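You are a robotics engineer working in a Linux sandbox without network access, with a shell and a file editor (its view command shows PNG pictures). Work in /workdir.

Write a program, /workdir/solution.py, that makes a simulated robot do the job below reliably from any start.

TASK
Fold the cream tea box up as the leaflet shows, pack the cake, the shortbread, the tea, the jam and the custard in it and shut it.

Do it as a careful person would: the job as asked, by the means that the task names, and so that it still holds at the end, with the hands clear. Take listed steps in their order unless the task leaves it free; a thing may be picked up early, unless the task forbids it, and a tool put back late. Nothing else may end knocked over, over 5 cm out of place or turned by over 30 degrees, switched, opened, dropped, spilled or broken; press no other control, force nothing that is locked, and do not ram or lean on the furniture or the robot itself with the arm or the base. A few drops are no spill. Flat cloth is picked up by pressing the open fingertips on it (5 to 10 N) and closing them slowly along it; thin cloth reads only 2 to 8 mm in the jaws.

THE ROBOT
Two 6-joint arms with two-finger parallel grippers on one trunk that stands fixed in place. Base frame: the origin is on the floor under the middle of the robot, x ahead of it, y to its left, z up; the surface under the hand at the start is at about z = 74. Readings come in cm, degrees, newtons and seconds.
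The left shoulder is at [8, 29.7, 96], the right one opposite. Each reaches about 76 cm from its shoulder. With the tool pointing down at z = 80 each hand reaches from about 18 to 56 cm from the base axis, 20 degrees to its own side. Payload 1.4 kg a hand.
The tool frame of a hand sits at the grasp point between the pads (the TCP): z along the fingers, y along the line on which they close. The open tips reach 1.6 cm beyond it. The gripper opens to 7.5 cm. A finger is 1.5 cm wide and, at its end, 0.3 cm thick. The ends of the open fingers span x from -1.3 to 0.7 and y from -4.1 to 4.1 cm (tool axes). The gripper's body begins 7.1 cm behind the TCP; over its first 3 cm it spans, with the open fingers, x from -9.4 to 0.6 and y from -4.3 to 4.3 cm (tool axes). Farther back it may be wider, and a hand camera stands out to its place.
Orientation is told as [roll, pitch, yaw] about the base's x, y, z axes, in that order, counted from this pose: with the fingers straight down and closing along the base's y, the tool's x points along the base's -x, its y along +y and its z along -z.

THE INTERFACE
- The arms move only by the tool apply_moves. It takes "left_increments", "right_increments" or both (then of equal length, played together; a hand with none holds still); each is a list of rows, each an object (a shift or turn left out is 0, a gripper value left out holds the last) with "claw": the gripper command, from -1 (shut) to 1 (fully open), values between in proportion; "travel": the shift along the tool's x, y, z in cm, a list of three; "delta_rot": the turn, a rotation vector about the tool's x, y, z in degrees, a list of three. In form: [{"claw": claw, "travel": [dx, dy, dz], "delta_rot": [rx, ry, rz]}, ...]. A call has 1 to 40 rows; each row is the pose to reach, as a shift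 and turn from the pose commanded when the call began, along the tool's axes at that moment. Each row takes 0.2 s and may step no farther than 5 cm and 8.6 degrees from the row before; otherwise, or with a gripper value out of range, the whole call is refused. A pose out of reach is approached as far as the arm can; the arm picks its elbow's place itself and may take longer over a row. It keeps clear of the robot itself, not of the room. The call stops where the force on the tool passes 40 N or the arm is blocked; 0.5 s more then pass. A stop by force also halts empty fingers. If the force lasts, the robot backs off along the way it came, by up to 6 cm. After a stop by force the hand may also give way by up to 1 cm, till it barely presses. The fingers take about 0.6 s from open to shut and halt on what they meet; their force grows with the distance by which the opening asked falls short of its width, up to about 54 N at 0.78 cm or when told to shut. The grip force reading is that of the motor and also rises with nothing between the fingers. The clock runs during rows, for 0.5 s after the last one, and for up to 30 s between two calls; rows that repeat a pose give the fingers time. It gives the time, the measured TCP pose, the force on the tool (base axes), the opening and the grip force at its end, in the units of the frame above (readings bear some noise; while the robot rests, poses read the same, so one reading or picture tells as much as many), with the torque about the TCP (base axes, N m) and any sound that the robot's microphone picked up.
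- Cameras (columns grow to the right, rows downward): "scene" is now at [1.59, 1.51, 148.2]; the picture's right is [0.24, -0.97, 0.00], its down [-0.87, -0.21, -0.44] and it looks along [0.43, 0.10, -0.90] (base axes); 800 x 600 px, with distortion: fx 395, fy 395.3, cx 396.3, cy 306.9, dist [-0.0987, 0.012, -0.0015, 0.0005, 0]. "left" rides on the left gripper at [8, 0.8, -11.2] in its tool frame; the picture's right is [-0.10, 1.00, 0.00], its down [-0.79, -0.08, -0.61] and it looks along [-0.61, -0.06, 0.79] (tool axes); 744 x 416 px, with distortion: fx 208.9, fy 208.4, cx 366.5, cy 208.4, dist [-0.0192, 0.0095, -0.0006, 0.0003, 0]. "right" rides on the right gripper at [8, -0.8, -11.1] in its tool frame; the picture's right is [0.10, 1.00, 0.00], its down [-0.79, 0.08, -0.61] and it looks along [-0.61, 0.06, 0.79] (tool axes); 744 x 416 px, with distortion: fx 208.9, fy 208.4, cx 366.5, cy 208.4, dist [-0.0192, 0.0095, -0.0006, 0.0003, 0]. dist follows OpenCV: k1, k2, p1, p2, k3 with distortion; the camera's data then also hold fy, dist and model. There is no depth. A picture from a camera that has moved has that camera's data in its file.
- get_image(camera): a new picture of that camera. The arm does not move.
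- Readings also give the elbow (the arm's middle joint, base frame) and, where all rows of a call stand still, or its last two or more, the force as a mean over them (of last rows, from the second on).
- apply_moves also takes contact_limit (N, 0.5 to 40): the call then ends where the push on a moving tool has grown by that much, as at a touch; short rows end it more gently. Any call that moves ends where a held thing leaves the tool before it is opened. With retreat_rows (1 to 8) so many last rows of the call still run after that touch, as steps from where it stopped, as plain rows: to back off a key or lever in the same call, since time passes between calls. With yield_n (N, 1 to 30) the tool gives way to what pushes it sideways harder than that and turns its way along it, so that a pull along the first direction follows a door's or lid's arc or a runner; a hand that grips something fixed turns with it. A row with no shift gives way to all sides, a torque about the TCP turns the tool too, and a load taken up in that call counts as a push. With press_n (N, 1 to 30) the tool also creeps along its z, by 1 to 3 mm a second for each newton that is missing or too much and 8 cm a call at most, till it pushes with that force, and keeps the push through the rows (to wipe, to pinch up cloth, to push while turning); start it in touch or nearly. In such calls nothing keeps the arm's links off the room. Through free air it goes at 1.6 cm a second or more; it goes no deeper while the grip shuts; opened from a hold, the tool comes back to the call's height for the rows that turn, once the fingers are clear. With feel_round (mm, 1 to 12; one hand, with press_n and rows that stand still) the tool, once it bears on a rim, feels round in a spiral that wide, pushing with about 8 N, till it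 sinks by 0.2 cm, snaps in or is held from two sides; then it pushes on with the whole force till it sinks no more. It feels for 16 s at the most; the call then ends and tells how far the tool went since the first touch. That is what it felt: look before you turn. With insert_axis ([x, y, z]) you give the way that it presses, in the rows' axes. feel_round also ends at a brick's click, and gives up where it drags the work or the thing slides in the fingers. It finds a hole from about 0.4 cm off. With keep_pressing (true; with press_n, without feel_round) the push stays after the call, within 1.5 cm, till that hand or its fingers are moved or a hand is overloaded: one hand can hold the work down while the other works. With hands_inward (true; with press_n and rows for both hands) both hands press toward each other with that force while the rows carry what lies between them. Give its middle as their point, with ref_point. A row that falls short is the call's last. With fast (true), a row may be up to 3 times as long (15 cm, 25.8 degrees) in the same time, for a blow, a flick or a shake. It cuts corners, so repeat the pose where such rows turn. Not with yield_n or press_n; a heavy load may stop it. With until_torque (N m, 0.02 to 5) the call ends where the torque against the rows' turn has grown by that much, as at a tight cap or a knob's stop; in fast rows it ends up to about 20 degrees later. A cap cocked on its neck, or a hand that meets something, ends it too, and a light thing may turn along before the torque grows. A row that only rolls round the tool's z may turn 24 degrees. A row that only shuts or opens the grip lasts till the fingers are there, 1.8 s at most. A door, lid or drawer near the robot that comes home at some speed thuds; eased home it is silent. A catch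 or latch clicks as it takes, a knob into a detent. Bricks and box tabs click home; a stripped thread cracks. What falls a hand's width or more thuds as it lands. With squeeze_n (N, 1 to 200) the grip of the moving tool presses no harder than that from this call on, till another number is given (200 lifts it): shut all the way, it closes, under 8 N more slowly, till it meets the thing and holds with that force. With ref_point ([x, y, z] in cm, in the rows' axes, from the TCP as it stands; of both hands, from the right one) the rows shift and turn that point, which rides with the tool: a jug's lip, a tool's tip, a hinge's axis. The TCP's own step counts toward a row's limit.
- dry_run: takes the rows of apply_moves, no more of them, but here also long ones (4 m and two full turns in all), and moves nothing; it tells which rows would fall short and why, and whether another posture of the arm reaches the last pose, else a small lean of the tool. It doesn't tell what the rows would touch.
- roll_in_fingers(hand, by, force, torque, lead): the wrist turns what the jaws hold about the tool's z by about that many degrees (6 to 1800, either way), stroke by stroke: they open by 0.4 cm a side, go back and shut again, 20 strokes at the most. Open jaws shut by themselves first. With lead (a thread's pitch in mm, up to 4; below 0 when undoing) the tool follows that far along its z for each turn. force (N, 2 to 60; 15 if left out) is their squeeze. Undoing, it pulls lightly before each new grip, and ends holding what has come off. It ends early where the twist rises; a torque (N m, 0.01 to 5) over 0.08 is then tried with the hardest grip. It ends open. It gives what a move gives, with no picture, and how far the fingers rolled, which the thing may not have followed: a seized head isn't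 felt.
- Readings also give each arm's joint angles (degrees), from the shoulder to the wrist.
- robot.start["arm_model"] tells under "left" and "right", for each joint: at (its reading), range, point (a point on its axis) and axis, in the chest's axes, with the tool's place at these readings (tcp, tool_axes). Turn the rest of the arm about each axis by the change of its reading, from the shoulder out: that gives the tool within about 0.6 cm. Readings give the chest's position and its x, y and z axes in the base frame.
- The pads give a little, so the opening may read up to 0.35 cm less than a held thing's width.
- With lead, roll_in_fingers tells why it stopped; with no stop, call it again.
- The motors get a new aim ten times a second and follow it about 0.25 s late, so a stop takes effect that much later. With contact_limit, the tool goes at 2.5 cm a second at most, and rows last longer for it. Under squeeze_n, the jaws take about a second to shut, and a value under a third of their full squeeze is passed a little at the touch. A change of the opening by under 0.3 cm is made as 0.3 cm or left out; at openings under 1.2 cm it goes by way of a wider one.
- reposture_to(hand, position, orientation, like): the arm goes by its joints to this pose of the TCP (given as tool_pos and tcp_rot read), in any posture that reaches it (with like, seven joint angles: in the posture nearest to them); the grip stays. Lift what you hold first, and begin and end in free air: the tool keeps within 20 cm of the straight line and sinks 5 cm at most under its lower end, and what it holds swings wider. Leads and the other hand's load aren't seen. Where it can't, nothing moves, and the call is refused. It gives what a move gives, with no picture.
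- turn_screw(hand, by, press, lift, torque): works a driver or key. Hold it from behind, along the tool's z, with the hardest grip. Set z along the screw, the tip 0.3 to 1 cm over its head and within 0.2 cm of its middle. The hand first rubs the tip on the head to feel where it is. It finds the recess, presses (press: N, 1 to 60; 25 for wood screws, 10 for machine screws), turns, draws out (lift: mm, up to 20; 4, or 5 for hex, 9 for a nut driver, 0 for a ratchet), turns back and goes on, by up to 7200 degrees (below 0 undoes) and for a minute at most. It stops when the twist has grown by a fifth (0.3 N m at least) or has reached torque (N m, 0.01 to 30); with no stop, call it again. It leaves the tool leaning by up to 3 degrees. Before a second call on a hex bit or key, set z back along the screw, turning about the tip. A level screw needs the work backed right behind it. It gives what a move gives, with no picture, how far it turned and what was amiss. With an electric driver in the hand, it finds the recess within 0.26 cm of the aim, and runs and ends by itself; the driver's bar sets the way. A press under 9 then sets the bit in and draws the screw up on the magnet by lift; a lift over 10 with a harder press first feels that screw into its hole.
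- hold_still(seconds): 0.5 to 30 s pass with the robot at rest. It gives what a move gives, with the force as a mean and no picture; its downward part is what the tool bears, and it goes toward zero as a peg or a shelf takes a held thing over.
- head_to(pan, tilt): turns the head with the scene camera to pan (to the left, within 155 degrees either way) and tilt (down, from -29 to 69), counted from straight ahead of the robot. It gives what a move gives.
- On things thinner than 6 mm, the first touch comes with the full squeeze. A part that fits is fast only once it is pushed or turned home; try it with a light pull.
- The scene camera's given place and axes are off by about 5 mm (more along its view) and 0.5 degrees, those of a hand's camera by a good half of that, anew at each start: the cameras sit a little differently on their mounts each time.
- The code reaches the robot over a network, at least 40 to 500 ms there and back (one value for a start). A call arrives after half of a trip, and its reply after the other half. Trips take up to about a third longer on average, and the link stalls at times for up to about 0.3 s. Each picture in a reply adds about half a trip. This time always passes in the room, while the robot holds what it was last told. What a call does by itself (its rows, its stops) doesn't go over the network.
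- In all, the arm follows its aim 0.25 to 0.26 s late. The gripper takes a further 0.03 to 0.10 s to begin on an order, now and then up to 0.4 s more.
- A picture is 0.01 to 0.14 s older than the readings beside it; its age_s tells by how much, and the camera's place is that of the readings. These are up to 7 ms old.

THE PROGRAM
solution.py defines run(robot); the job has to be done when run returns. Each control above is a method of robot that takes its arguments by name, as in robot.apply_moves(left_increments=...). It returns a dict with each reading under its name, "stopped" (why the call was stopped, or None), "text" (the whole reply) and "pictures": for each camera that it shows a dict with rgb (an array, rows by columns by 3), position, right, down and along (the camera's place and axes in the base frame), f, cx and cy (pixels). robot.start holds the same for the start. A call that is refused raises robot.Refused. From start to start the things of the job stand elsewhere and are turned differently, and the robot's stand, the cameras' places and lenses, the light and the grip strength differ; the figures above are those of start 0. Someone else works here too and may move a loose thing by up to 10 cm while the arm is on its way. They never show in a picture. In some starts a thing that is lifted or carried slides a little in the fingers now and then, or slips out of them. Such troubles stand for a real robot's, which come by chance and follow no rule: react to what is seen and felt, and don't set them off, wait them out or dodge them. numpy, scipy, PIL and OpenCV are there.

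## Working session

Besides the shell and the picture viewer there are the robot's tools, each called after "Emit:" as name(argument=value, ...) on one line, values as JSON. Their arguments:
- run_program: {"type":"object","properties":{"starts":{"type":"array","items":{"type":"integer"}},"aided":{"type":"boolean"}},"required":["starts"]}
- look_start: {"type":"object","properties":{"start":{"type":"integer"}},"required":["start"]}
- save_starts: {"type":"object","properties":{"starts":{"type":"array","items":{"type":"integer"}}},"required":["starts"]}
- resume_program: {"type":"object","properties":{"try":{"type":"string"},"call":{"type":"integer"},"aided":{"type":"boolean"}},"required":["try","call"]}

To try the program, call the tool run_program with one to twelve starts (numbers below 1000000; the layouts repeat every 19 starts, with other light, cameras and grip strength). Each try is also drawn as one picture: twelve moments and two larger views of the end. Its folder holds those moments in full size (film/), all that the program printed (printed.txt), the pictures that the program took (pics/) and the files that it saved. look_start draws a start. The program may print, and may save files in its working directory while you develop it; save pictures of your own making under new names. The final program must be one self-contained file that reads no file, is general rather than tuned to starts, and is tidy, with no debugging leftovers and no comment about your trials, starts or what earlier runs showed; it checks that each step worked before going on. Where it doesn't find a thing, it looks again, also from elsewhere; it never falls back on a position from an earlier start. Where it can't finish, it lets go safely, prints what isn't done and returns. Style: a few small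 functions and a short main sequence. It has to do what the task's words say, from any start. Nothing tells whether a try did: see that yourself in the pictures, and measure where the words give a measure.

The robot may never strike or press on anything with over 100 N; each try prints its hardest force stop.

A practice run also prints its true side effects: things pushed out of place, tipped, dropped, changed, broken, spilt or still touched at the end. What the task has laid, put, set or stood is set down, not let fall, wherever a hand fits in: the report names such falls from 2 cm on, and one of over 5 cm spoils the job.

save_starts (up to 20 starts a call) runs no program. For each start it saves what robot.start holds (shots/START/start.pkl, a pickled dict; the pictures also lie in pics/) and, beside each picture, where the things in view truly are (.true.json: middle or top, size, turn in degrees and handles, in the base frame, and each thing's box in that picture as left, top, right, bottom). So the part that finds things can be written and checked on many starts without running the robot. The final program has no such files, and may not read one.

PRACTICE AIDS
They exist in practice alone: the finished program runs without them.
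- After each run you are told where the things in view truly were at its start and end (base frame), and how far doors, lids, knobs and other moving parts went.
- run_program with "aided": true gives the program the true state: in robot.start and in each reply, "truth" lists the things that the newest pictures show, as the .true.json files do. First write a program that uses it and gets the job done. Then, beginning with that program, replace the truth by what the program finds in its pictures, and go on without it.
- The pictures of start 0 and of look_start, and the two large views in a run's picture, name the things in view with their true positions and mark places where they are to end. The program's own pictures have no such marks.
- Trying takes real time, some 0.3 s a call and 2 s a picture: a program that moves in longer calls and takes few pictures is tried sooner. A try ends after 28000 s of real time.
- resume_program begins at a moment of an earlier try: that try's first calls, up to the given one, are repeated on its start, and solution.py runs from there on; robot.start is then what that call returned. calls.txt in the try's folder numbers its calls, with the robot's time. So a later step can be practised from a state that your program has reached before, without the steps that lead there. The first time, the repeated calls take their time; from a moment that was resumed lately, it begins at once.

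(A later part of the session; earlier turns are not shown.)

```bash
cd /workdir && cat src/b_see.py
```

```text
# ---------------------------------------------------------------- cameras

class Camera:
    """A picture with its camera's lens and place."""

    def __init__(self, picture):
        self.rgb = picture['rgb']
        self.smooth = cv2.GaussianBlur(self.rgb.astype(np.float32), (0, 0), 0.6) + 4
        self.lens = np.array([[picture['f'], 0, picture['cx']], [0, picture['fy'], picture['cy']], [0, 0, 1]])
        self.dist = np.array(picture['dist'], float)
        self.eye = np.array(picture['position'], float)
        self.rot = Rotation.from_matrix(np.c_[picture['right'], picture['down'], picture['along']]).as_matrix()

    def project(self, points):
        """Pixels of points; those far outside the view get -1000."""
        local = (points - self.eye) @ self.rot
        x, y = (local[..., k] / np.maximum(local[..., 2], 0.01) for k in (0, 1))
        (k1, k2, p1, p2, _), r2 = self.dist, x * x + y * y
        gain = 1 + k1 * r2 + k2 * r2 * r2
        uv = np.stack([x * gain + 2 * p1 * x * y + p2 * (r2 + 2 * x * x),
                       y * gain + 2 * p2 * x * y + p1 * (r2 + 2 * y * y)], -1)
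        uv = uv * np.diag(self.lens)[:2] + self.lens[:2, 2]
        return np.where((r2 < 1.5 * (self.lens[0, 2] ** 2 + self.lens[1, 2] ** 2) / self.lens[0, 0] ** 2)[..., None],
                        uv, -1000)

    def rays(self, uv):
        flat = cv2.undistortPoints(np.asarray(uv, float).reshape(-1, 1, 2), self.lens, self.dist)[:, 0]
        return unit(np.c_[flat, np.ones(len(flat))]) @ self.rot.T

    def sample(self, image, uv, outside=0):
        uv = uv.astype(np.float32)
        return cv2.remap(image, uv[..., 0], uv[..., 1], cv2.INTER_LINEAR, borderValue=(outside,) * 3)

    def outline(self, corners):
        """The convex hull in the picture of the part of a convex body that is in view."""
        middle = corners.mean(0)
        points = np.vstack([corners + (other - corners) * k for other in (middle, corners[::-1]) for k in (0, .25, .5)])
        uv = self.project(points)
        uv = uv[uv[:, 0] > -999]
        return cv2.convexHull(np.int32(uv)) if len(uv) > 2 else None


def window_mean(values, low, high):
    """Along axis 1, for each index, the mean of the values from low to high after it."""
    sums = np.cumsum(values, 1)
    index = np.arange(values.shape[1])
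    last = values.shape[1] - 1
    return (sums[:, np.clip(index + high, 0, last)] - sums[:, np.clip(index + low - 1, 0, last)]) / (high - low + 1)


class Edges:
    """The box's edges as one camera should see them, and where they are found in its picture."""
    OUTLINE, FOLD, LINE, CUT = range(4)
    WORTH = np.array([1, 0.25, 0.4, 1])

    def __init__(self, camera, placed, panels):
        self.camera = camera
        rots, shifts = placed[:2]
        rot = rots[BLANK.panel]
        points = np.einsum('nij,nj->ni', rot, BLANK.point) + shifts[BLANK.panel]
        tangent, normal = np.einsum('nij,nj->ni', rot, BLANK.tangent), rot[:, :, 2]
        sight, distance = unit(points - camera.eye), np.linalg.norm(points - camera.eye, axis=1)
        across = unit(np.cross(sight, tangent))
        aside = across * (3 * distance / camera.lens[0, 0] + 0.1)[:, None]
        (left, left_far), (right, right_far), (_, far) = (
            BLANK.cast(rots, shifts, camera.eye, unit(points + k * aside - camera.eye)) for k in (-1, 1, 0))
        flip = (right == BLANK.panel) & (left != BLANK.panel) | (left < 0)
        across[flip] *= -1
        inside, outside = np.where(flip, right, left), np.where(flip, left, right)
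        bend = np.abs((rots[inside, :, 2] * rots[outside, :, 2]).sum(1))
        facing = -(sight * normal).sum(1)
        cut = (np.einsum('nij,nj->ni', rot, BLANK.cut_face) * sight).sum(1) < -0.35
        self.kind = np.select([BLANK.is_line, outside < 0, cut], [self.LINE, self.OUTLINE, self.CUT], self.FOLD)
        apart = (bend < 0.85) | (np.maximum(left_far, right_far) > distance + 1.5)
        good = np.choose(self.kind, [inside >= 0, apart, (outside >= 0) & (bend > 0.97) & (facing > 0.3), apart])
        good &= (far > distance - 0.5) & (np.minimum(left_far, right_far) > distance - 2.5)
        face = np.choose(self.kind, [np.sign((across * normal).sum(1)), np.sign(facing), np.sign(facing), 0])
        points = points + normal * face[:, None] * CARD / 2
        uv = camera.project(points)
        along = camera.project(points + 0.01 * tangent) - uv
        good &= (camera.sample(camera.free, uv[None])[0] > 0.99) & (np.linalg.norm(along, axis=1) > 0.01)
        good &= panels[BLANK.panel]
        self.kind, self.panel, self.points, self.uv = self.kind[good], BLANK.panel[good], points[good], uv[good]
        self.along = along[good] * 100
        self.normal = unit(self.along[:, ::-1] * [1, -1])
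        slopes = np.stack([((camera.project(self.points + 0.01 * axis) - self.uv) * self.normal).sum(1) * 100
                           for axis in np.eye(3)], 1)
        sign = np.sign((slopes * across[good]).sum(1))[:, None]
        self.normal, self.slopes = self.normal * sign, slopes * sign
        self.scale = np.linalg.norm(np.cross(self.slopes, normal[good]), axis=1)

    def scores(self, reach):
        """Offsets across each edge in pixels, and how well the picture shows that edge there."""
        offsets = np.arange(-reach - 7, reach + 7.1, 0.5)
        uv = self.uv[:, None] + offsets[None, :, None] * self.normal[:, None]
        colour = sum(self.camera.sample(self.camera.smooth, uv + k * self.along[:, None], 1)
                     for k in (-0.2, 0, 0.2)) / 3
        free = self.camera.sample(self.camera.free, uv)
        light, tint = colour[..., 2], np.log(colour[..., 0] / colour[..., 2])
        before, after = window_mean(light, -4, -1), window_mean(light, 1, 4)
        step = (before - after) / np.maximum(window_mean(light, -8, 8), 5)
        wood = window_mean(tint, 2, 6) - window_mean(tint, -6, -2)
        outline = step * np.clip(wood / 0.2, 0.15, 1) / 0.25
        valleys = []
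        for half in (2, 4):
            core = np.maximum(window_mean(light, -half // 2, half // 2), 5)
            sides = np.stack([window_mean(light, -3 * half, -2 * half), window_mean(light, 2 * half, 3 * half)])
            valleys.append((0.7 * sides.min(0) + 0.3 * sides.max(0)) / core - 1)
        line = np.where(self.scale[:, None] > 9, valleys[1], valleys[0])
        brown = window_mean(tint, -2, 2) - np.maximum(window_mean(tint, -12, -8), window_mean(tint, 8, 12))
        cut = line * np.clip(brown / 0.1, 0, 1) / 0.15
        score = np.choose(self.kind[:, None], [outline, np.abs(step) / 0.08, line / 0.03, np.maximum(cut, np.abs(step) / 0.2)])
        score[window_mean(free, -6, 6) < 0.99] = 0
        return offsets[14:-14], score[:, 14:-14]

    def search(self, reach):
        """For each edge its offset in pixels, found within its own reach, and the trust in that."""
        offsets, score = self.scores(int(reach.max()) + 1)
        peak = (score >= np.roll(score, 1, 1)) & (score >= np.roll(score, -1, 1))
        peak &= np.abs(offsets) <= reach[:, None]
        merit = peak * np.minimum(score, 3 + 0.05 * score) * np.exp(-(offsets / reach[:, None]) ** 2)
        rows, best = np.arange(len(score)), np.clip(merit.argmax(1), 1, len(offsets) - 2)
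        low, mid, high = (score[rows, best + k] for k in (-1, 0, 1))
        found = offsets[best] + 0.25 * np.clip((high - low) / np.maximum(2 * mid - low - high, 1e-6), -1, 1)
        trust = np.clip(mid - 0.6, 0, 1) * peak[rows, best] * self.WORTH[self.kind]
        return found, trust * ((self.WORTH[self.kind] == 1) | (reach < 12))


# ---------------------------------------------------------------- what is known of the scene

ALL_PANELS = np.ones(len(BLANK.NAMES), bool)
WOOD_COLOUR = (-0.1, -0.18, -1), (0.12, 0.25, 1)
MISS, WOOD = 0.4, 1


class Belief:
    """A Kalman filter over the box's place, its creases, the cameras' mounts and the joints' errors."""
    POSE, ANGLES, HEAD = slice(0, 3), slice(3, 17), slice(17, 23)
    MOUNT = {'left': slice(23, 29), 'right': slice(29, 35)}
    OFFSET = {'left': slice(35, 41), 'right': slice(41, 47)}
    PLAY = {'left': slice(47, 53), 'right': slice(53, 59)}
    PLAY_SPREAD = np.radians([0.15, 0.15, 0.2, 0.4, 0.4, 0.4])

    def __init__(self, start):
        self.chains = {side: Chain(start, side) for side in ('left', 'right')}
        self.x = np.zeros(59)
        spread = np.r_[20, 20, 1, [0.003] * 14, 0.5, 0.5, 0.8, [0.009] * 3, [0.3, 0.3, 0.5, .005, .005, .005] * 2,
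                       np.radians([1.2, 1.2, 1.5, 2.5, 2.5, 2] * 2), self.PLAY_SPREAD, self.PLAY_SPREAD]
        self.cov = np.diag(spread ** 2)
        self.readings, self.joints = start, {}
        self.note(start)

    def note(self, reply):
        """Takes in new readings. What was known of a joint's play fades as that joint turns."""
        self.readings = reply
        for side in self.chains:
            q = np.radians(reply[side + '_joint angles'])[Chain.JOINTS]
            keep = np.exp(-np.linalg.norm(q - self.joints.get(side, q)) / 0.6)
            part, self.joints[side] = self.PLAY[side], q
            self.x[part] *= keep
            self.cov[part] *= keep
            self.cov[:, part] *= keep
            self.cov[part, part] += np.diag(self.PLAY_SPREAD ** 2 * (1 - keep ** 2))

    def loosen(self, index, spread):
        index = np.arange(len(self.x))[index]
        self.cov[index, index] += np.square(spread)

    def relocate(self, pose):
        self.x[self.POSE], self.cov[self.POSE], self.cov[:, self.POSE] = pose, 0, 0
        self.loosen(self.POSE, [1.2, 1.2, 0.04])

    def joint_error(self, side):
        return self.x[self.OFFSET[side]] + self.x[self.PLAY[side]]

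    def arm(self, side):
        return self.chains[side].forward(self.joints[side] + self.joint_error(side))

    def placed(self):
        return BLANK.place(self.x[self.POSE], self.x[self.ANGLES])

    def box(self):
        """The box frame's origin and axes."""
        return np.array([self.x[0], self.x[1], TABLE]), turn(Z_AXIS * self.x[2])

    def angle(self, name):
        return np.degrees(self.x[2 + BLANK.NAMES.index(name)])

    def expect(self, name, degrees, spread):
        k = 2 + BLANK.NAMES.index(name)
        self.x[k], self.cov[k], self.cov[:, k] = np.radians(degrees), 0, 0
        self.cov[k, k] = np.radians(spread) ** 2

    def view(self, name, picture):
        """The camera of a picture, put where it is believed to be, with a mask of what the arms leave free."""
        camera = Camera(picture)
        camera.name, camera.told = name, (camera.eye, camera.rot)
        if name != 'scene':
            tcp, tool = np.array(self.readings[name + '_tool_pos']), tool_axes(self.readings[name + '_tcp_rot'])
            camera.told = tool.T @ (camera.eye - tcp), tool.T @ camera.rot
        self.seat(camera)
        covered = np.zeros(camera.rgb.shape[:2], np.uint8)
        for side in self.chains:
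            tcp, tool, joints, _ = self.arm(side)
            parts = [part @ tool.T + tcp for part in hand_shape(self.readings[side + '_opening'])]
            if side == name:
                parts.pop()
            else:
                ball = 4.6 * unit(block(*[(-1, 1)] * 3))
                ball = np.vstack([ball, 4.6 * np.eye(3), -4.6 * np.eye(3)]) * 1.2
                parts += [np.vstack([joints[a] + ball, joints[b] + ball]) for a, b in ((1, 2), (2, 3), (3, 4), (4, 5))]
            for hull in map(camera.outline, parts):
                if hull is not None:
                    cv2.fillConvexPoly(covered, hull, 1)
        camera.free = 1 - cv2.dilate(covered, np.ones((5, 5), np.uint8)).astype(np.float32)
        return camera

    def seat(self, camera):
        eye, rot = camera.told
        mount = self.x[self.HEAD if camera.name == 'scene' else self.MOUNT[camera.name]]
        camera.eye, camera.rot = eye + rot @ mount[:3], rot @ turn(mount[3:])
        if camera.name != 'scene':
            tcp, tool = self.arm(camera.name)[:2]
            camera.eye, camera.rot = tcp + tool @ camera.eye, tool @ camera.rot

    def camera_jacobian(self, camera, points, slopes):
        """How fixed points' places in the picture (along the slopes) change with the state."""
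        jac = np.zeros((len(points), len(self.x)))
        mount = self.HEAD if camera.name == 'scene' else self.MOUNT[camera.name]
        jac[:, mount] = -np.c_[slopes @ camera.rot, np.cross(points - camera.eye, slopes) @ camera.rot]
        if camera.name != 'scene':
            _, _, joints, axes = self.arm(camera.name)
            about = -(np.cross(points[:, None] - joints, slopes[:, None]) * axes).sum(2)
            jac[:, self.OFFSET[camera.name]] = jac[:, self.PLAY[camera.name]] = about
        return jac

    def edge_jacobian(self, edges, placed):
        jac = self.camera_jacobian(edges.camera, edges.points, edges.slopes)
        about = (np.cross(edges.points[:, None] - placed[2], edges.slopes[:, None]) * placed[3]).sum(2)
        jac[:, :2], jac[:, 2:17] = edges.slopes[:, :2], about * BLANK.moved_by[edges.panel]
        return jac

    def fit(self, cameras, panels=ALL_PANELS):
        """Fits the state to pictures of some panels. Returns the share of their outline that was found."""
        prior, information, cov = self.x.copy(), np.linalg.inv(self.cov), self.cov
        for shrink in (1, 0.8, 0.5, 0.3, 0.15, 0.07, 0):
            placed, rows = self.placed(), []
            for camera in cameras:
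                self.seat(camera)
                edges = Edges(camera, placed, panels)
                if len(edges.kind):
                    jac = self.edge_jacobian(edges, placed)
                    reach = 3 + shrink * np.minimum(2.5 * np.sqrt(((jac @ self.cov) * jac).sum(1)), 40)
                    rows.append((jac, reach, *edges.search(reach), edges.kind))
            if not rows:
                return 0
            jac, reach, found, trust, kind = (np.concatenate(part) for part in zip(*rows))
            step = np.zeros(len(prior))
            for width in (2, 1, 0.5, 0.3, 0.2, 0.2):
                weight = trust / (1 + ((found - jac @ step) / (width * reach + 0.3)) ** 2) ** 2 / 1.2 ** 2
                cov = np.linalg.inv(information + jac.T @ (jac * weight[:, None]))
                step = cov @ (jac.T @ (weight * found) - information @ (self.x - prior))
            self.x += step
        self.cov = (cov + cov.T) / 2
        for camera in cameras:
            self.seat(camera)
        hit = (trust > 0.3) & (np.abs(found - jac @ step) < 1.5)
        return hit[kind == Edges.OUTLINE].mean() if (kind == Edges.OUTLINE).any() else 0

    def agreement(self, camera, wood):
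        """How far a picture bears out the box's edges, less the card that is expected on rays which meet bare wood."""
        placed = self.placed()
        edges, covered = Edges(camera, placed, ALL_PANELS), BLANK.cast(*placed[:2], camera.eye, wood)[0] >= 0
        if not len(edges.kind):
            return 0
        scale = np.linalg.norm(edges.slopes, axis=1)
        reach, apart = 1.5 + 0.3 * scale, (edges.uv - edges.uv[:, None]) @ [1, 1j] / (edges.normal @ [1, 1j])[:, None]
        crowd = ((np.abs(apart.real) < reach[:, None]) * np.maximum(1 - np.abs(apart.imag) / scale[:, None], 0)).sum(1)
        found, trust = edges.search(reach)
        return ((trust * np.exp(-(found / reach) ** 2) - MISS * Edges.WORTH[edges.kind]) / crowd).sum() - WOOD * covered.sum()

    def bare_wood(self, camera):
        """Rays, about 1 cm apart, on which a picture shows the table round the box."""
        points = self.box()[0] + block(np.arange(-22., 28), np.arange(-40., 26), [0])
        uv, rays = camera.project(points)[None], unit(points - camera.eye)
        tint = np.log(camera.smooth[..., 0] / camera.smooth[..., 2])
        tint, free = (camera.sample(cv2.erode(image, np.ones((5, 5))), uv)[0] for image in (tint, camera.free))
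        card = (free > 0.99) & (BLANK.cast(*self.placed()[:2], camera.eye, rays)[0] >= 0)
        return rays[(free > 0.99) & (tint > (np.percentile(tint[card], 35) + 0.45 if card.any() else np.inf))]

    def scan(self, cameras, names, guesses):
        """Fits the state to pictures, given only that some creases' angles are near one of many guesses."""
        if not names:
            return self.fit(cameras)
        creases = [BLANK.NAMES.index(name) for name in names]
        moved, cov = BLANK.moved_by[:, creases].any(1), self.cov.copy()
        self.fit(cameras, ~moved)
        self.cov, merits, views = cov, [], [(camera, self.bare_wood(camera)) for camera in cameras]
        for guess in guesses:
            self.x[np.add(creases, 2)] = np.radians(guess)
            merits.append(sum(self.agreement(*view) for view in views))
        self.merits = merits
        for name, degrees in zip(names, np.atleast_1d(guesses[np.argmax(merits)])):
            self.expect(name, degrees, 3)
        return self.fit(cameras)

    def bears_out(self, cameras, names, guesses):
        """Whether pictures show the box about where it is believed to be. Only then is the state fitted to them."""
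        kept = self.x.copy(), self.cov.copy()
        self.share = self.scan(cameras, names, guesses)
        if self.share > 0.35:
            return True
        self.x, self.cov = kept
        return False

    def measure(self, jac, miss, noise):
        """Takes in a measurement that is off its forecast by `miss`, unless that is past belief."""
        trust = np.linalg.inv(jac @ self.cov @ jac.T + noise ** 2 * np.eye(len(miss)))
        if miss @ trust @ miss < 12:
            gain = self.cov @ jac.T @ trust
            self.x += gain @ miss
            self.cov = self.cov - gain @ jac @ self.cov

    def fit_fingertips(self, camera):
        """Fits a hand camera's mount to where it sees its own open fingertips against the card."""
        tcp, tool = self.arm(camera.name)[:2]
        for sign in (1, -1):
            self.seat(camera)
            point = tcp + tool @ (FINGERTIP_MARK * [1, sign, 1])
            uv = camera.project(point)
            seen = fingertip_pixel(camera, uv)
            if seen is None:
                continue
            slopes = np.stack([camera.project(point + 0.01 * axis) - uv for axis in np.eye(3)], 1) * 100
            jac = self.camera_jacobian(camera, np.array([point, point]), slopes)
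            jac[:, self.OFFSET[camera.name]] = jac[:, self.PLAY[camera.name]] = 0
            self.measure(jac, seen - uv, 0.8)

    def fit_touch(self, side, height):
        """Takes in that the shut fingertips are at a height."""
        tcp, tool, joints, axes = self.arm(side)
        tip, jac = tcp + tool @ TIP, np.zeros((1, len(self.x)))
        jac[0, self.OFFSET[side]] = jac[0, self.PLAY[side]] = np.cross(axes, tip - joints)[:, 2]
        self.measure(jac, np.array([height - tip[2]]), 0.12)


FINGERTIP_MARK = np.array([0.45, 3.93, 1.35])


def fingertip_pixel(camera, near):
    """The middle of the last 20 square pixels of a dark fingertip, if it stands against an even, light ground."""
    u, v = np.round(near).astype(int)
    patch = camera.smooth[v - 18:v + 19, u - 20:u + 21, 1]
    dark, ground = np.percentile(patch, 3), np.median(patch[:20])
    if np.percentile(patch[:6], 5) < max(2 * dark, 0.8 * ground):
        return None
    cover = np.clip(((ground - patch) / (ground - dark) - 0.3) / 0.4, 0, 1)
    blobs = cv2.connectedComponents((cover > 0).astype(np.uint8))[1]
    cover *= blobs == blobs[-1, patch[-1].argmin()]
    area = cover.sum(1)
    cover *= np.clip((20 - np.cumsum(area) + area) / np.maximum(area, 1e-6), 0, 1)[:, None]
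    rows, columns = np.mgrid[v - 18:v + 19, u - 20:u + 21]
    return np.array([(cover * columns).sum(), (cover * rows).sum()]) / cover.sum()


def table_grid(cell, height):
    """Points over the table: rows run along the base's x from 0, columns along its y from -70."""
    x, y = np.mgrid[0:90:cell, -70:70:cell]
    return np.stack([x, y, np.full(x.shape, TABLE + height)], -1)


def table_map(camera, image, cell, height=CARD):
    """A picture redrawn from above."""
    return camera.sample(image, camera.project(table_grid(cell, height)))


def find_blank(camera, angles):
    """The place and turn of the blank, folded to some angles, and how well it matches there (up to 1)."""
    cell = 0.5
    colour, free = table_map(camera, camera.smooth, cell) + 1, table_map(camera, camera.free, cell)
    tint, light = np.log(colour[..., 0] / colour[..., 2]), np.log(colour[..., 2])
    brown = np.percentile(tint[free > 0.5], 88)
    dark = np.median(light[(tint > brown - 0.15) & (free > 0.5)])
    wood, card = tint > brown - 0.3, (tint < brown - 0.4) & (light > dark + 0.6)
    evidence = np.pad((card * 1.0 - wood) * free, 72).astype(np.float32)
    offsets, best = np.arange(-72, 73) * cell, (0, None)
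    rays = unit(block(offsets + 37, offsets - 10, [TABLE + CARD]) - camera.eye)
    for degrees in range(-180, 180, 4):
        placed = BLANK.place((37, -10, np.radians(degrees)), angles)
        shape = (BLANK.cast(*placed[:2], camera.eye, rays)[0] >= 0).astype(np.uint8).reshape(145, 145)
        rim, core = (op(shape, np.ones((7, 7), np.uint8)) for op in (cv2.dilate, cv2.erode))
        pattern = (2.0 * shape - rim - 0.8 * core).astype(np.float32)
        match = cv2.matchTemplate(evidence, pattern, cv2.TM_CCORR) / np.abs(pattern).sum()
        row, column = np.unravel_index(match.argmax(), match.shape)
        if match.max() > best[0]:
            best = match.max(), np.array([row * cell, column * cell - 70, np.radians(degrees)])
    return best[::-1]


# ---------------------------------------------------------------- the treats

class Treat(NamedTuple):
    """A treat's size, its place in the box, and the bounds of its colour as `against_wood` tells it."""
    name: str
    size: tuple
    berth: tuple
    low: tuple
    high: tuple

    def is_round(self):
        return self.size[0] == self.size[1]

    def rim(self):
        """Points round the footprint and their outward normals, as complex numbers."""
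        if self.is_round():
            normals = np.exp(2j * np.pi * np.arange(28) / 28)
            return normals * self.size[0] / 2, normals
        normals, shares = np.repeat([1, 1j, -1, -1j], 7), np.tile(np.linspace(-0.8, 0.8, 7), 4)
        square = normals * (1 + 1j * shares) / 2
        return square.real * self.size[0] + 1j * square.imag * self.size[1], normals


TREATS = [Treat('cake', (7.0, 4.0, 2.4), (3.6, -3.3), (0.05, -0.22, -2), (2, 2, 0.6)),
          Treat('shortbread', (6.6, 3.6, 2.0), (-4.3, -3.3), (-0.45, 0.2, -0.7), (0.03, 4, 3)),
          Treat('tea', (4.2, 5.0, 1.8), (-6.2, 2.7), (-4, -0.6, -1.5), (-0.58, 2, 3)),
          Treat('jam', (3.8, 3.8, 2.0), (-1.05, 2.7), (-0.06, -4, -3), (3, -0.33, 1)),
          Treat('custard', (4.6, 4.6, 2.4), (4.3, 2.7), (-0.55, -0.8, -0.35), (-0.1, -0.15, 3))]


def against_wood(camera):
    """Each pixel's log(red / green), log(green / blue) and log(green), less those of the table's wood."""
    red, green, blue = np.moveaxis(np.log(camera.smooth), -1, 0)
    colour, tint = np.stack([red - green, green - blue, green], -1), red - blue
    brown = np.percentile(tint[camera.free > 0.5], 88)
    return colour - np.median(colour[(np.abs(tint - brown) < 0.15) & (camera.free > 0.5)], 0)


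def likeness(camera, low, high):
    """For each pixel, from 0 to 1, whether its colour lies within bounds."""
    colour = against_wood(camera)
    return np.clip(np.minimum(colour - low, high - colour).min(-1) / 0.06 + 0.5, 0, 1).astype(np.float32)


def outline_match(camera, image, treat, poses, width):
    """For each pose, how much more of a treat's colour lies just inside its outline than just outside."""
    points, normals = (part * np.exp(1j * poses[:, 2:]) for part in treat.rim())
    points = points + poses[:, :1] + 1j * poses[:, 1:2]
    height = TABLE + treat.size[2] * (((points - complex(*camera.eye[:2])) / normals).real > 0)
    inside, outside = (camera.project(np.stack([p.real, p.imag, height], -1))
                       for p in (points - width * normals, points + width * normals))
    seen = camera.sample(camera.free, inside) * camera.sample(camera.free, outside)
    return ((camera.sample(image, inside) - camera.sample(image, outside)) * seen).mean(1)


def fit_treat(camera, image, treat, place):
    """How well a treat matches near a place (up to 1), and its place and turn there."""
    pose, steps = np.r_[place, np.pi / 2], np.linspace(-1, 1, 11)
    for reach, swing in ((2.4, 1.5), (0.6, 0.25), (0.2, 0.08)):
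        poses = pose + block(steps * reach, steps * reach, [0] if treat.is_round() else steps * swing)
        pose = poses[sum(outline_match(camera, image, treat, poses, width) for width in (0.15, 0.5, 0.8)).argmax()]
    return outline_match(camera, image, treat, pose[None], 0.7)[0], pose


def find_treat(camera, treat):
    """A treat's place and turn, or None if the picture doesn't show it clearly."""
    cell, image = 0.5, likeness(camera, treat.low, treat.high)
    plan, places = table_map(camera, image * camera.free, cell, treat.size[2]), table_grid(cell, 0)[..., :2]
    plan = cv2.morphologyEx(plan, cv2.MORPH_CLOSE, np.ones((3, 3)))
    inner, middle, outer = (cv2.blur(plan, (k, k)) * k * k for k in (7, 17, 23))
    blobs, fits = inner / 49 - (outer - middle) / 120 - (places[..., 0] < 14), []
    for _ in range(3):
        place = places[np.unravel_index(blobs.argmax(), blobs.shape)]
        fits.append(fit_treat(camera, image, treat, place))
        blobs[np.linalg.norm(places - place, axis=-1) < 4] = -9
    match, pose = max(fits, key=lambda fit: fit[0])
    return pose if match > 0.62 else None
```

```bash
cd /workdir && cat src/dev.py src/dbg.py build.py t6.py
```

```text
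# ---- development helpers
import pickle, base64, zlib, time, sys
np.set_printoptions(suppress=True, precision=1, linewidth=250)
TRUTH, CALLS, LAST, DEV = {}, [0], {}, dict(depth=0, index=0, cheat=False, stop=999, first=0, quiet=False, t0=time.time())
def log(*a, show=False):
    text = re.sub(r'\[ ', '[', re.sub(r' +', ' ', ' '.join(map(str, a)))).replace(' ]', ']')
    if not DEV['quiet']: open('moves.log', 'a').write(text + '\n')
    if show: open('steps.log', 'a').write(text + '\n')
_print, DEV_LINE = print, sys._getframe().f_lineno - 12
def print(*a, **k):
    _print(*a, **k)
    if 'live' in DEV: log('>>', *a, show=True)
class Spy:
    def __init__(s, robot, calls=0):
        s.r, s.start = robot, robot.start; CALLS[0] = calls; s.eat(robot.start)
    def eat(s, r):
        for t in r.get('truth', []) or []: TRUTH[t['name'].replace('cream tea box ', '')] = {**t, 'call': CALLS[0]}
    def __getattr__(s, name):
        f = getattr(s.r, name)
        if not callable(f) or name == 'Refused': return f
        def g(**kw):
            r = f(**kw); CALLS[0] += 1; s.eat(r)
            if name not in ('get_image', 'dry_run'):
                ex = [l for l in r['text'].split('\n') if l and not l.startswith(('left_', 'right_', 'chest', 'head', 'clock', 'left joints allow', 'right joints allow', 'stops so far'))]
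                if ex: log('   !!', CALLS[0], where(), *[e.replace('; the commanded pose is now the measured one', '').replace(', approached as far as the arm can', '').replace(' (the readings are from after the stop)', '') for e in ex], show=True)
            return r
        return g
def where():
    f = sys._getframe()
    while f and (f.f_code.co_filename != where.__code__.co_filename or f.f_lineno >= DEV_LINE or f.f_code.co_name in ('play', 'move', 'trace', 'settle', 'reach', 'go', 'rise', 'wait', 'note', 'press', '<lambda>', 'resync')): f = f.f_back
    return f'{f.f_code.co_name}+{f.f_lineno - f.f_code.co_firstlineno}' if f else '?'
TN = {'front': 'front wall', 'top': 'wall top', 'inner': 'inner wall', 'back': 'back wall', 'flap': 'lid flap', 'left wing': 'left lid wing', 'right wing': 'right lid wing'}
def tget(name): return TRUTH.get(TN.get(name, name)) or TRUTH.get(name)
def tang(name): return None if tget(name) is None else tget(name)['now']
def tpose():
    b = TRUTH['cream tea box']; return np.array([*b['centre'][:2], np.radians(b['yaw'] % 360 - 180)])
ab = lambda k: ''.join(w[0] for w in k.split()).upper() if ' ' in k else k
def changes():
    if 'cream tea box' not in TRUTH: return []
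    box = TRUTH['cream tea box']; out = []
    if np.abs((tpose() - LAST.get('pose', 0)) * [1, 1, 10]).max() > .15: out += [str(tpose() * [1, 1, 57.3])]; LAST['pose'] = tpose()
    if box['tilt'] or box['centre'][2] > 74.35: out += [f"TILT {box['tilt']} z {box['centre'][2]}"]
    for n in BLANK.NAMES[1:]:
        if tang(n) is not None and abs(tang(n) - LAST.get(n, 0)) > (.4 if n in FRONT and tang('inner') > 80 else 1.5): out += [f'{ab(n)}:{tang(n):.0f}']; LAST[n] = tang(n)
    for t in TREATS:
        if t.name in TRUTH:
            c = np.array(TRUTH[t.name]['centre'])
            if np.abs(c - LAST.get(t.name, 0)).max() > .3: out += [t.name[:3], c, f"tilt{TRUTH[t.name]['tilt']}" if TRUTH[t.name]['tilt'] else '']; LAST[t.name] = c
    return out
def compare(rig, names=()):
    b = rig.belief
    if 'cream tea box' not in TRUTH: return [b.x[:3] * [1, 1, 57.3]] + [f'{ab(n)}:{b.angle(n):.0f}' for n in names]
    stale = lambda n: '?' if tget(n)['call'] < CALLS[0] - 1 else ''
    return [tpose() * [1, 1, 57.3], 'err', (b.x[:3] - tpose()) * [1, 1, 57.3]] + [f'{ab(n)}:{tang(n):.0f}{stale(n)}/{b.angle(n):.0f}' for n in BLANK.NAMES[1:] if tang(n) is not None and (n in names or abs(tang(n) - b.angle(n)) > 7)]
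def tips(rig, hand, tag=''):
    o, B = rig.belief.box(); w = float(hand.reading('opening')); a = hand.aimed()
    log(CALLS[0], tag, hand.side[0], 'aim', (a.point - o) @ B, 'tips', *[(hand.where([0, k * w / 2, 1.6]) - o) @ B for k in ((1, -1) if w > .5 else (0,))], 'F', (hand.reading('wrist_force') @ B).round(), 'w', w, hand.reading('gripper_force'), '|', *changes())
def frozen(rig):
    rig.belief.readings = {k: v for k, v in rig.belief.readings.items() if k not in ('pictures', 'text', 'truth')}
    robot, rig.robot = rig.robot, None
    def plain(o):
        if isinstance(o, (Rig, Hand, Belief, Chain)): return ('obj', type(o).__name__, id(o), {k: plain(v) for k, v in o.__dict__.items()})
        if isinstance(o, Treat): return ('treat', o.name)
        if isinstance(o, dict): return {plain(k): plain(v) for k, v in o.items()}
        if isinstance(o, tuple) and hasattr(o, '_fields'): return ('nt', type(o).__name__, [plain(v) for v in o])
        if isinstance(o, tuple): return tuple(map(plain, o))
        return o
    d = pickle.dumps((plain(rig), CALLS[0], TRUTH)); rig.robot = robot; return d
def thaw(data):
    seen = {}
    def rich(o):
        tag = o[0] if isinstance(o, tuple) and o and isinstance(o[0], str) else ''
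        if tag == 'obj':
            if o[2] not in seen:
                seen[o[2]] = x = object.__new__(globals()[o[1]]); x.__dict__.update({k: rich(v) for k, v in o[3].items()})
            return seen[o[2]]
        if tag == 'treat': return next(t for t in TREATS if t.name == o[1])
        if tag == 'nt': return globals()[o[1]](*[rich(v) for v in o[2]])
        if isinstance(o, dict): return {rich(k): rich(v) for k, v in o.items()}
        if isinstance(o, tuple): return tuple(map(rich, o))
        return o
    p, calls, truth = pickle.loads(data); return rich(p), calls, truth
def begin(robot):
    DEV.update(live=1, depth=0, index=0, first=0)
    if 'SAVED' not in globals() or robot.start['clock'] < .1: return _Rig(Spy(robot))
    DEV['first'], data = SAVED[min(SAVED, key=lambda c: abs(c - robot.start['clock']))]
    rig, calls, truth = thaw(zlib.decompress(base64.b64decode(data))); TRUTH.update(truth); rig.robot = Spy(robot, calls)
    return rig
_Rig, _picture, _move, _look, _run = Rig, Rig.picture, Rig.move, look, run
def picture(rig, name):
    pic = rig.robot.get_image(camera=name)['pictures'][name]
    open(f'shot_{CALLS[0]:04d}_{name}.pkl', 'wb').write(pickle.dumps((name, {**pic, 'rgb': cv2.imencode('.png', pic['rgb'])[1]}, frozen(rig))))
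    return rig.belief.view(name, pic)
def move(rig, hand, *a, **k):
    try: _move(rig, hand, *a, **k)
    finally: tips(rig, hand, where())
Rig.picture, Rig.move = picture, move
def load_shot(f):
    name, pic, fr = pickle.load(open(f, 'rb')); pic['rgb'] = cv2.imdecode(pic['rgb'], 1); rig, calls, truth = thaw(fr)
    TRUTH.clear(); TRUTH.update(truth); CALLS[0] = calls; return rig, name, pic
def look(rig, hand, names=(), guesses=()):
    before = frozen(rig); first = CALLS[0]; _look(rig, hand, names, guesses); b = rig.belief
    pickle.dump((first, CALLS[0], hand.side, names, list(guesses), before), open(f'look_{CALLS[0]:04d}.pkl', 'wb'))
    log('  look', CALLS[0], f'{b.share:.2f}', *compare(rig, names), show=True)
    if DEV['cheat']:
        for n in BLANK.NAMES[1:]:
            if tang(n) is not None and tget(n)['call'] >= CALLS[0] - 1 and abs(tang(n) - b.angle(n)) > 5: b.expect(n, tang(n), 2)
class Enough(Exception): pass
def stage(f):
    def g(rig, *a, **k):
        if DEV['depth'] == 0:
            DEV['index'] += 1; i = DEV['index']
            if i < DEV['first']: return None
            open(f'mark_{i:02d}.pkl', 'wb').write(frozen(rig))
            if i >= DEV['stop']: raise Enough
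        if DEV['depth'] == 0 and f.__name__ not in ('park', 'calibrate', 'feel', 'look') or f.__name__ == 'persist':
            log(f"#{DEV['index']}", a[0] if a and isinstance(a[0], str) else f.__name__, f"c{CALLS[0]} t{rig.belief.readings['clock']:.0f}", show=True)
        DEV['depth'] += 1
        try: return f(rig, *a, **k)
        finally: DEV['depth'] -= 1
    return g
for _n in ('find_box', 'calibrate', 'park', 'clear_the_way', 'slide_box', 'feel', 'look', 'persist'): globals()[_n] = stage(globals()[_n])
def run(robot):
    global Rig
    rig = begin(robot)
    class Given(_Rig):
        def __new__(cls, robot):
            global Rig
            Rig = _Rig; return rig
    Rig = Given
    try: _run(robot)
    except Enough: pass
    log('end', CALLS[0], f"t{rig.belief.readings['clock']:.0f} real {time.time() - DEV['t0']:.0f} cpu {time.process_time():.0f}", *compare(rig), show=True)
import pickle,json,time
from PIL import Image
np.set_printoptions(suppress=True,precision=2,linewidth=170)
def overlay(b,cam,zoom=1,crop=None):
    b.seat(cam);e=Edges(cam,b.placed(),np.ones(15,bool));im=(cam.rgb*(0.75+.25*cam.free[...,None])).astype(np.uint8)
    im=cv2.resize(im,None,fx=zoom,fy=zoom,interpolation=cv2.INTER_CUBIC)
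    if len(e.kind):
        f,t=e.search(np.full(len(e.kind),3.))
        for uv,k,ff,tt in zip(e.uv,e.kind,f,t):
            c=[(0,255,0),(0,120,255),(255,0,255),(255,255,0)][k] if tt>.1 and abs(ff)<1.5 else (255,0,0)
            cv2.circle(im,tuple(np.round((uv+.5)*zoom-.5).astype(int)),1,c,-1)
    return im
import glob
def load_look(f):
    first,last,side,names,guesses,before=pickle.load(open(f,'rb'));d=f.rsplit('/',1)[0];cams=[]
    shots=[load_shot(g) for c in range(first+1,last+1) for g in glob.glob(f'{d}/shot_{c:04d}_*.pkl')]
    rig=thaw(before)[0];return rig,names,guesses,[(n,p) for _,n,p in shots]
def truthful(rig):
    for n in BLANK.NAMES[1:]:
        if tang(n) is not None: rig.belief.expect(n,tang(n),1)
def sheet(tiles,cols,name='v/a.png'):
    h=max(t.shape[0] for t in tiles);w=max(t.shape[1] for t in tiles);tiles=[np.pad(t,((0,h-t.shape[0]),(0,w-t.shape[1]),(0,0))) for t in tiles]
    while len(tiles)%cols: tiles.append(tiles[0]*0)
    Image.fromarray(np.vstack([np.hstack(tiles[i:i+cols]) for i in range(0,len(tiles),cols)])).save(name)
def redo(rig,names,guesses):
    global find_box
    kept,find_box=find_box,lambda *a:None
    _look(rig,rig.left,names,guesses);find_box=kept
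"""build.py [key=value ...] [RUN:START:MARK ...] [EXP]: writes solution.py (and m.py); 'final' writes the clean one"""
import sys,glob,base64,zlib,pickle,os
core=''.join(open(f).read() for f in sorted(glob.glob('src/[a-z]_*.py')))
dev=open('src/dev.py').read()
open('m.py','w').write(core+dev+open('src/dbg.py').read())
if sys.argv[1:]==['final']: open('solution.py','w').write(core)
elif len(sys.argv)>1:
    out=core+dev;saved={}
    for a in sys.argv[1:]:
        if '=' in a: k,v=a.split('=');out+=f"DEV[{k!r}] = {v}\n"
        elif ':' in a:
            r,s,i=map(int,a.split(':'));d=f'runs/{r:03d}_start{s}';data=open(f'{d}/mark_{i:02d}.pkl','rb').read();p,call,_=pickle.loads(data)
            saved[p[3]['belief'][3]['readings']['clock']]=i,base64.b64encode(zlib.compress(data));print('resume',d[5:],'call',call)
        else: out+=open(f'ex/{a}.py').read()
    open('solution.py','w').write(out+(f"SAVED={saved!r}\n" if saved else ''))
"""t6.py START: the whole job on the kinematic stand-in, with clearances"""
from fake import *
from col import clearance,walls
import m,sys,glob,os
os.chdir('v');DEV['quiet']=True
n=int(sys.argv[1]);last=int(sys.argv[2]) if len(sys.argv)>2 else 999
s=pickle.load(open(f'../shots/{n}/start.pkl','rb'));f=Fake(s);DEV['stop']=last
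T=json.load(open(f'../../workdir/truth/{n}.json'));RIG=[];worst={};LOW=[];PL={t:np.r_[T[t.name][:2],np.radians(T[t.name][2]+90*(t.name=='tea'))] for t in TREATS}
def hook(f):
    rig=RIG[0];q={h.side:f.q[h.side]-h.torque/h.STIFFNESS for h in(rig.left,rig.right)};k=(DEV['index'],m.where().split('+')[0]);f.n=getattr(f,'n',0)+1
    if f.n%2 and last>12: worst[k]=min(worst.get(k,(99,'')),clearance(f.ch,q,f.w))
    if DEV['index']>=12 and k[1] not in('pick','put'):
        t,R=f.ch['left'].forward(f.q['left'])[:2];P=np.vstack([p+j*(np.roll(p,sh,0)-p) for p in hand_shape(f.w['left']) for sh in(1,2,4) for j in(0,.33,.67)])@R.T+t;LOW.append(P[P[:,2]<TABLE+3.0])
f.hook=hook;b=m.begin
def begin(robot): RIG.append(b(robot));return RIG[0]
m.begin=begin;m.log=lambda *a,**k:0;Rig.picture=lambda r,n:n;Belief.fit=lambda *a:1;Belief.fit_fingertips=Belief.fit_touch=lambda *a:0
m.find_blank=lambda c:(np.array([*T['box'][:2],np.radians(T['box'][2])]),1);m.find_treat=lambda c,t:PL[t].copy()
def room(c):
    g=table_grid(1,0);return np.minimum(g[...,0]-T['near'],T['left']-g[...,1])
m.table_room=room;m.holds=lambda *a:True
_put=m.put
def put(rig,hand,treat,way,h):
    g=m.grasp(rig,hand,treat);z=g.axes[:,2];r=_put(rig,hand,treat,way,h)
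    if h<5 or abs(z[2])<.99: print(f'  {treat.name[:4]} {PL[treat][:2].round()}->{way.point[:2].round()} lean {np.degrees(np.arccos(-z[2])):.0f} roll {np.degrees(np.arcsin(g.axes[2,1])):.0f} room {m.room_for(rig,g,treat):.1f}',end=';')
    PL[treat]=np.r_[way.point[:2],np.arctan2(way.axes[1,0],way.axes[0,0])];return r
m.put=put
_drag=m.drag
def drag(rig,hand,goal): _drag(rig,hand,goal);rig.belief.x[:3]=goal
m.drag=drag
NEXT={'side':[20,83],'ear':[85],'top':[14],'flap':[17,51],'wing':[17,95],'back':[19]};count={}
def scan(b,cams,names,guesses):
    k=count[tuple(names)]=count.get(tuple(names),-1)+1
    if len(names)==1: b.expect(names[0],NEXT[names[0].split()[-1]][k],1)
    else:
        for nm,v in zip(names,[(50,35,14),(90,72,108),(90,90,90)][k] if len(names)==3 else (90,90)): b.expect(nm,v,1)
        RIG[0].clicks+=1
    return 1,1
Belief.scan=scan
t=time.time();m.run(f);print('\nstart',n,'robot s',round(f.t),'cpu',round(time.time()-t))
if last>12:
    print(*[f'{k} {v[0]} {v[1]}\n' for k,v in worst.items() if v[0]<2.5])
    P=np.vstack(LOW);print('max y of low hand by x:',{x:round(float(P[np.abs(P[:,0]-x)<=2.5,1].max(initial=-99)),1) for x in range(20,60,5)})
```

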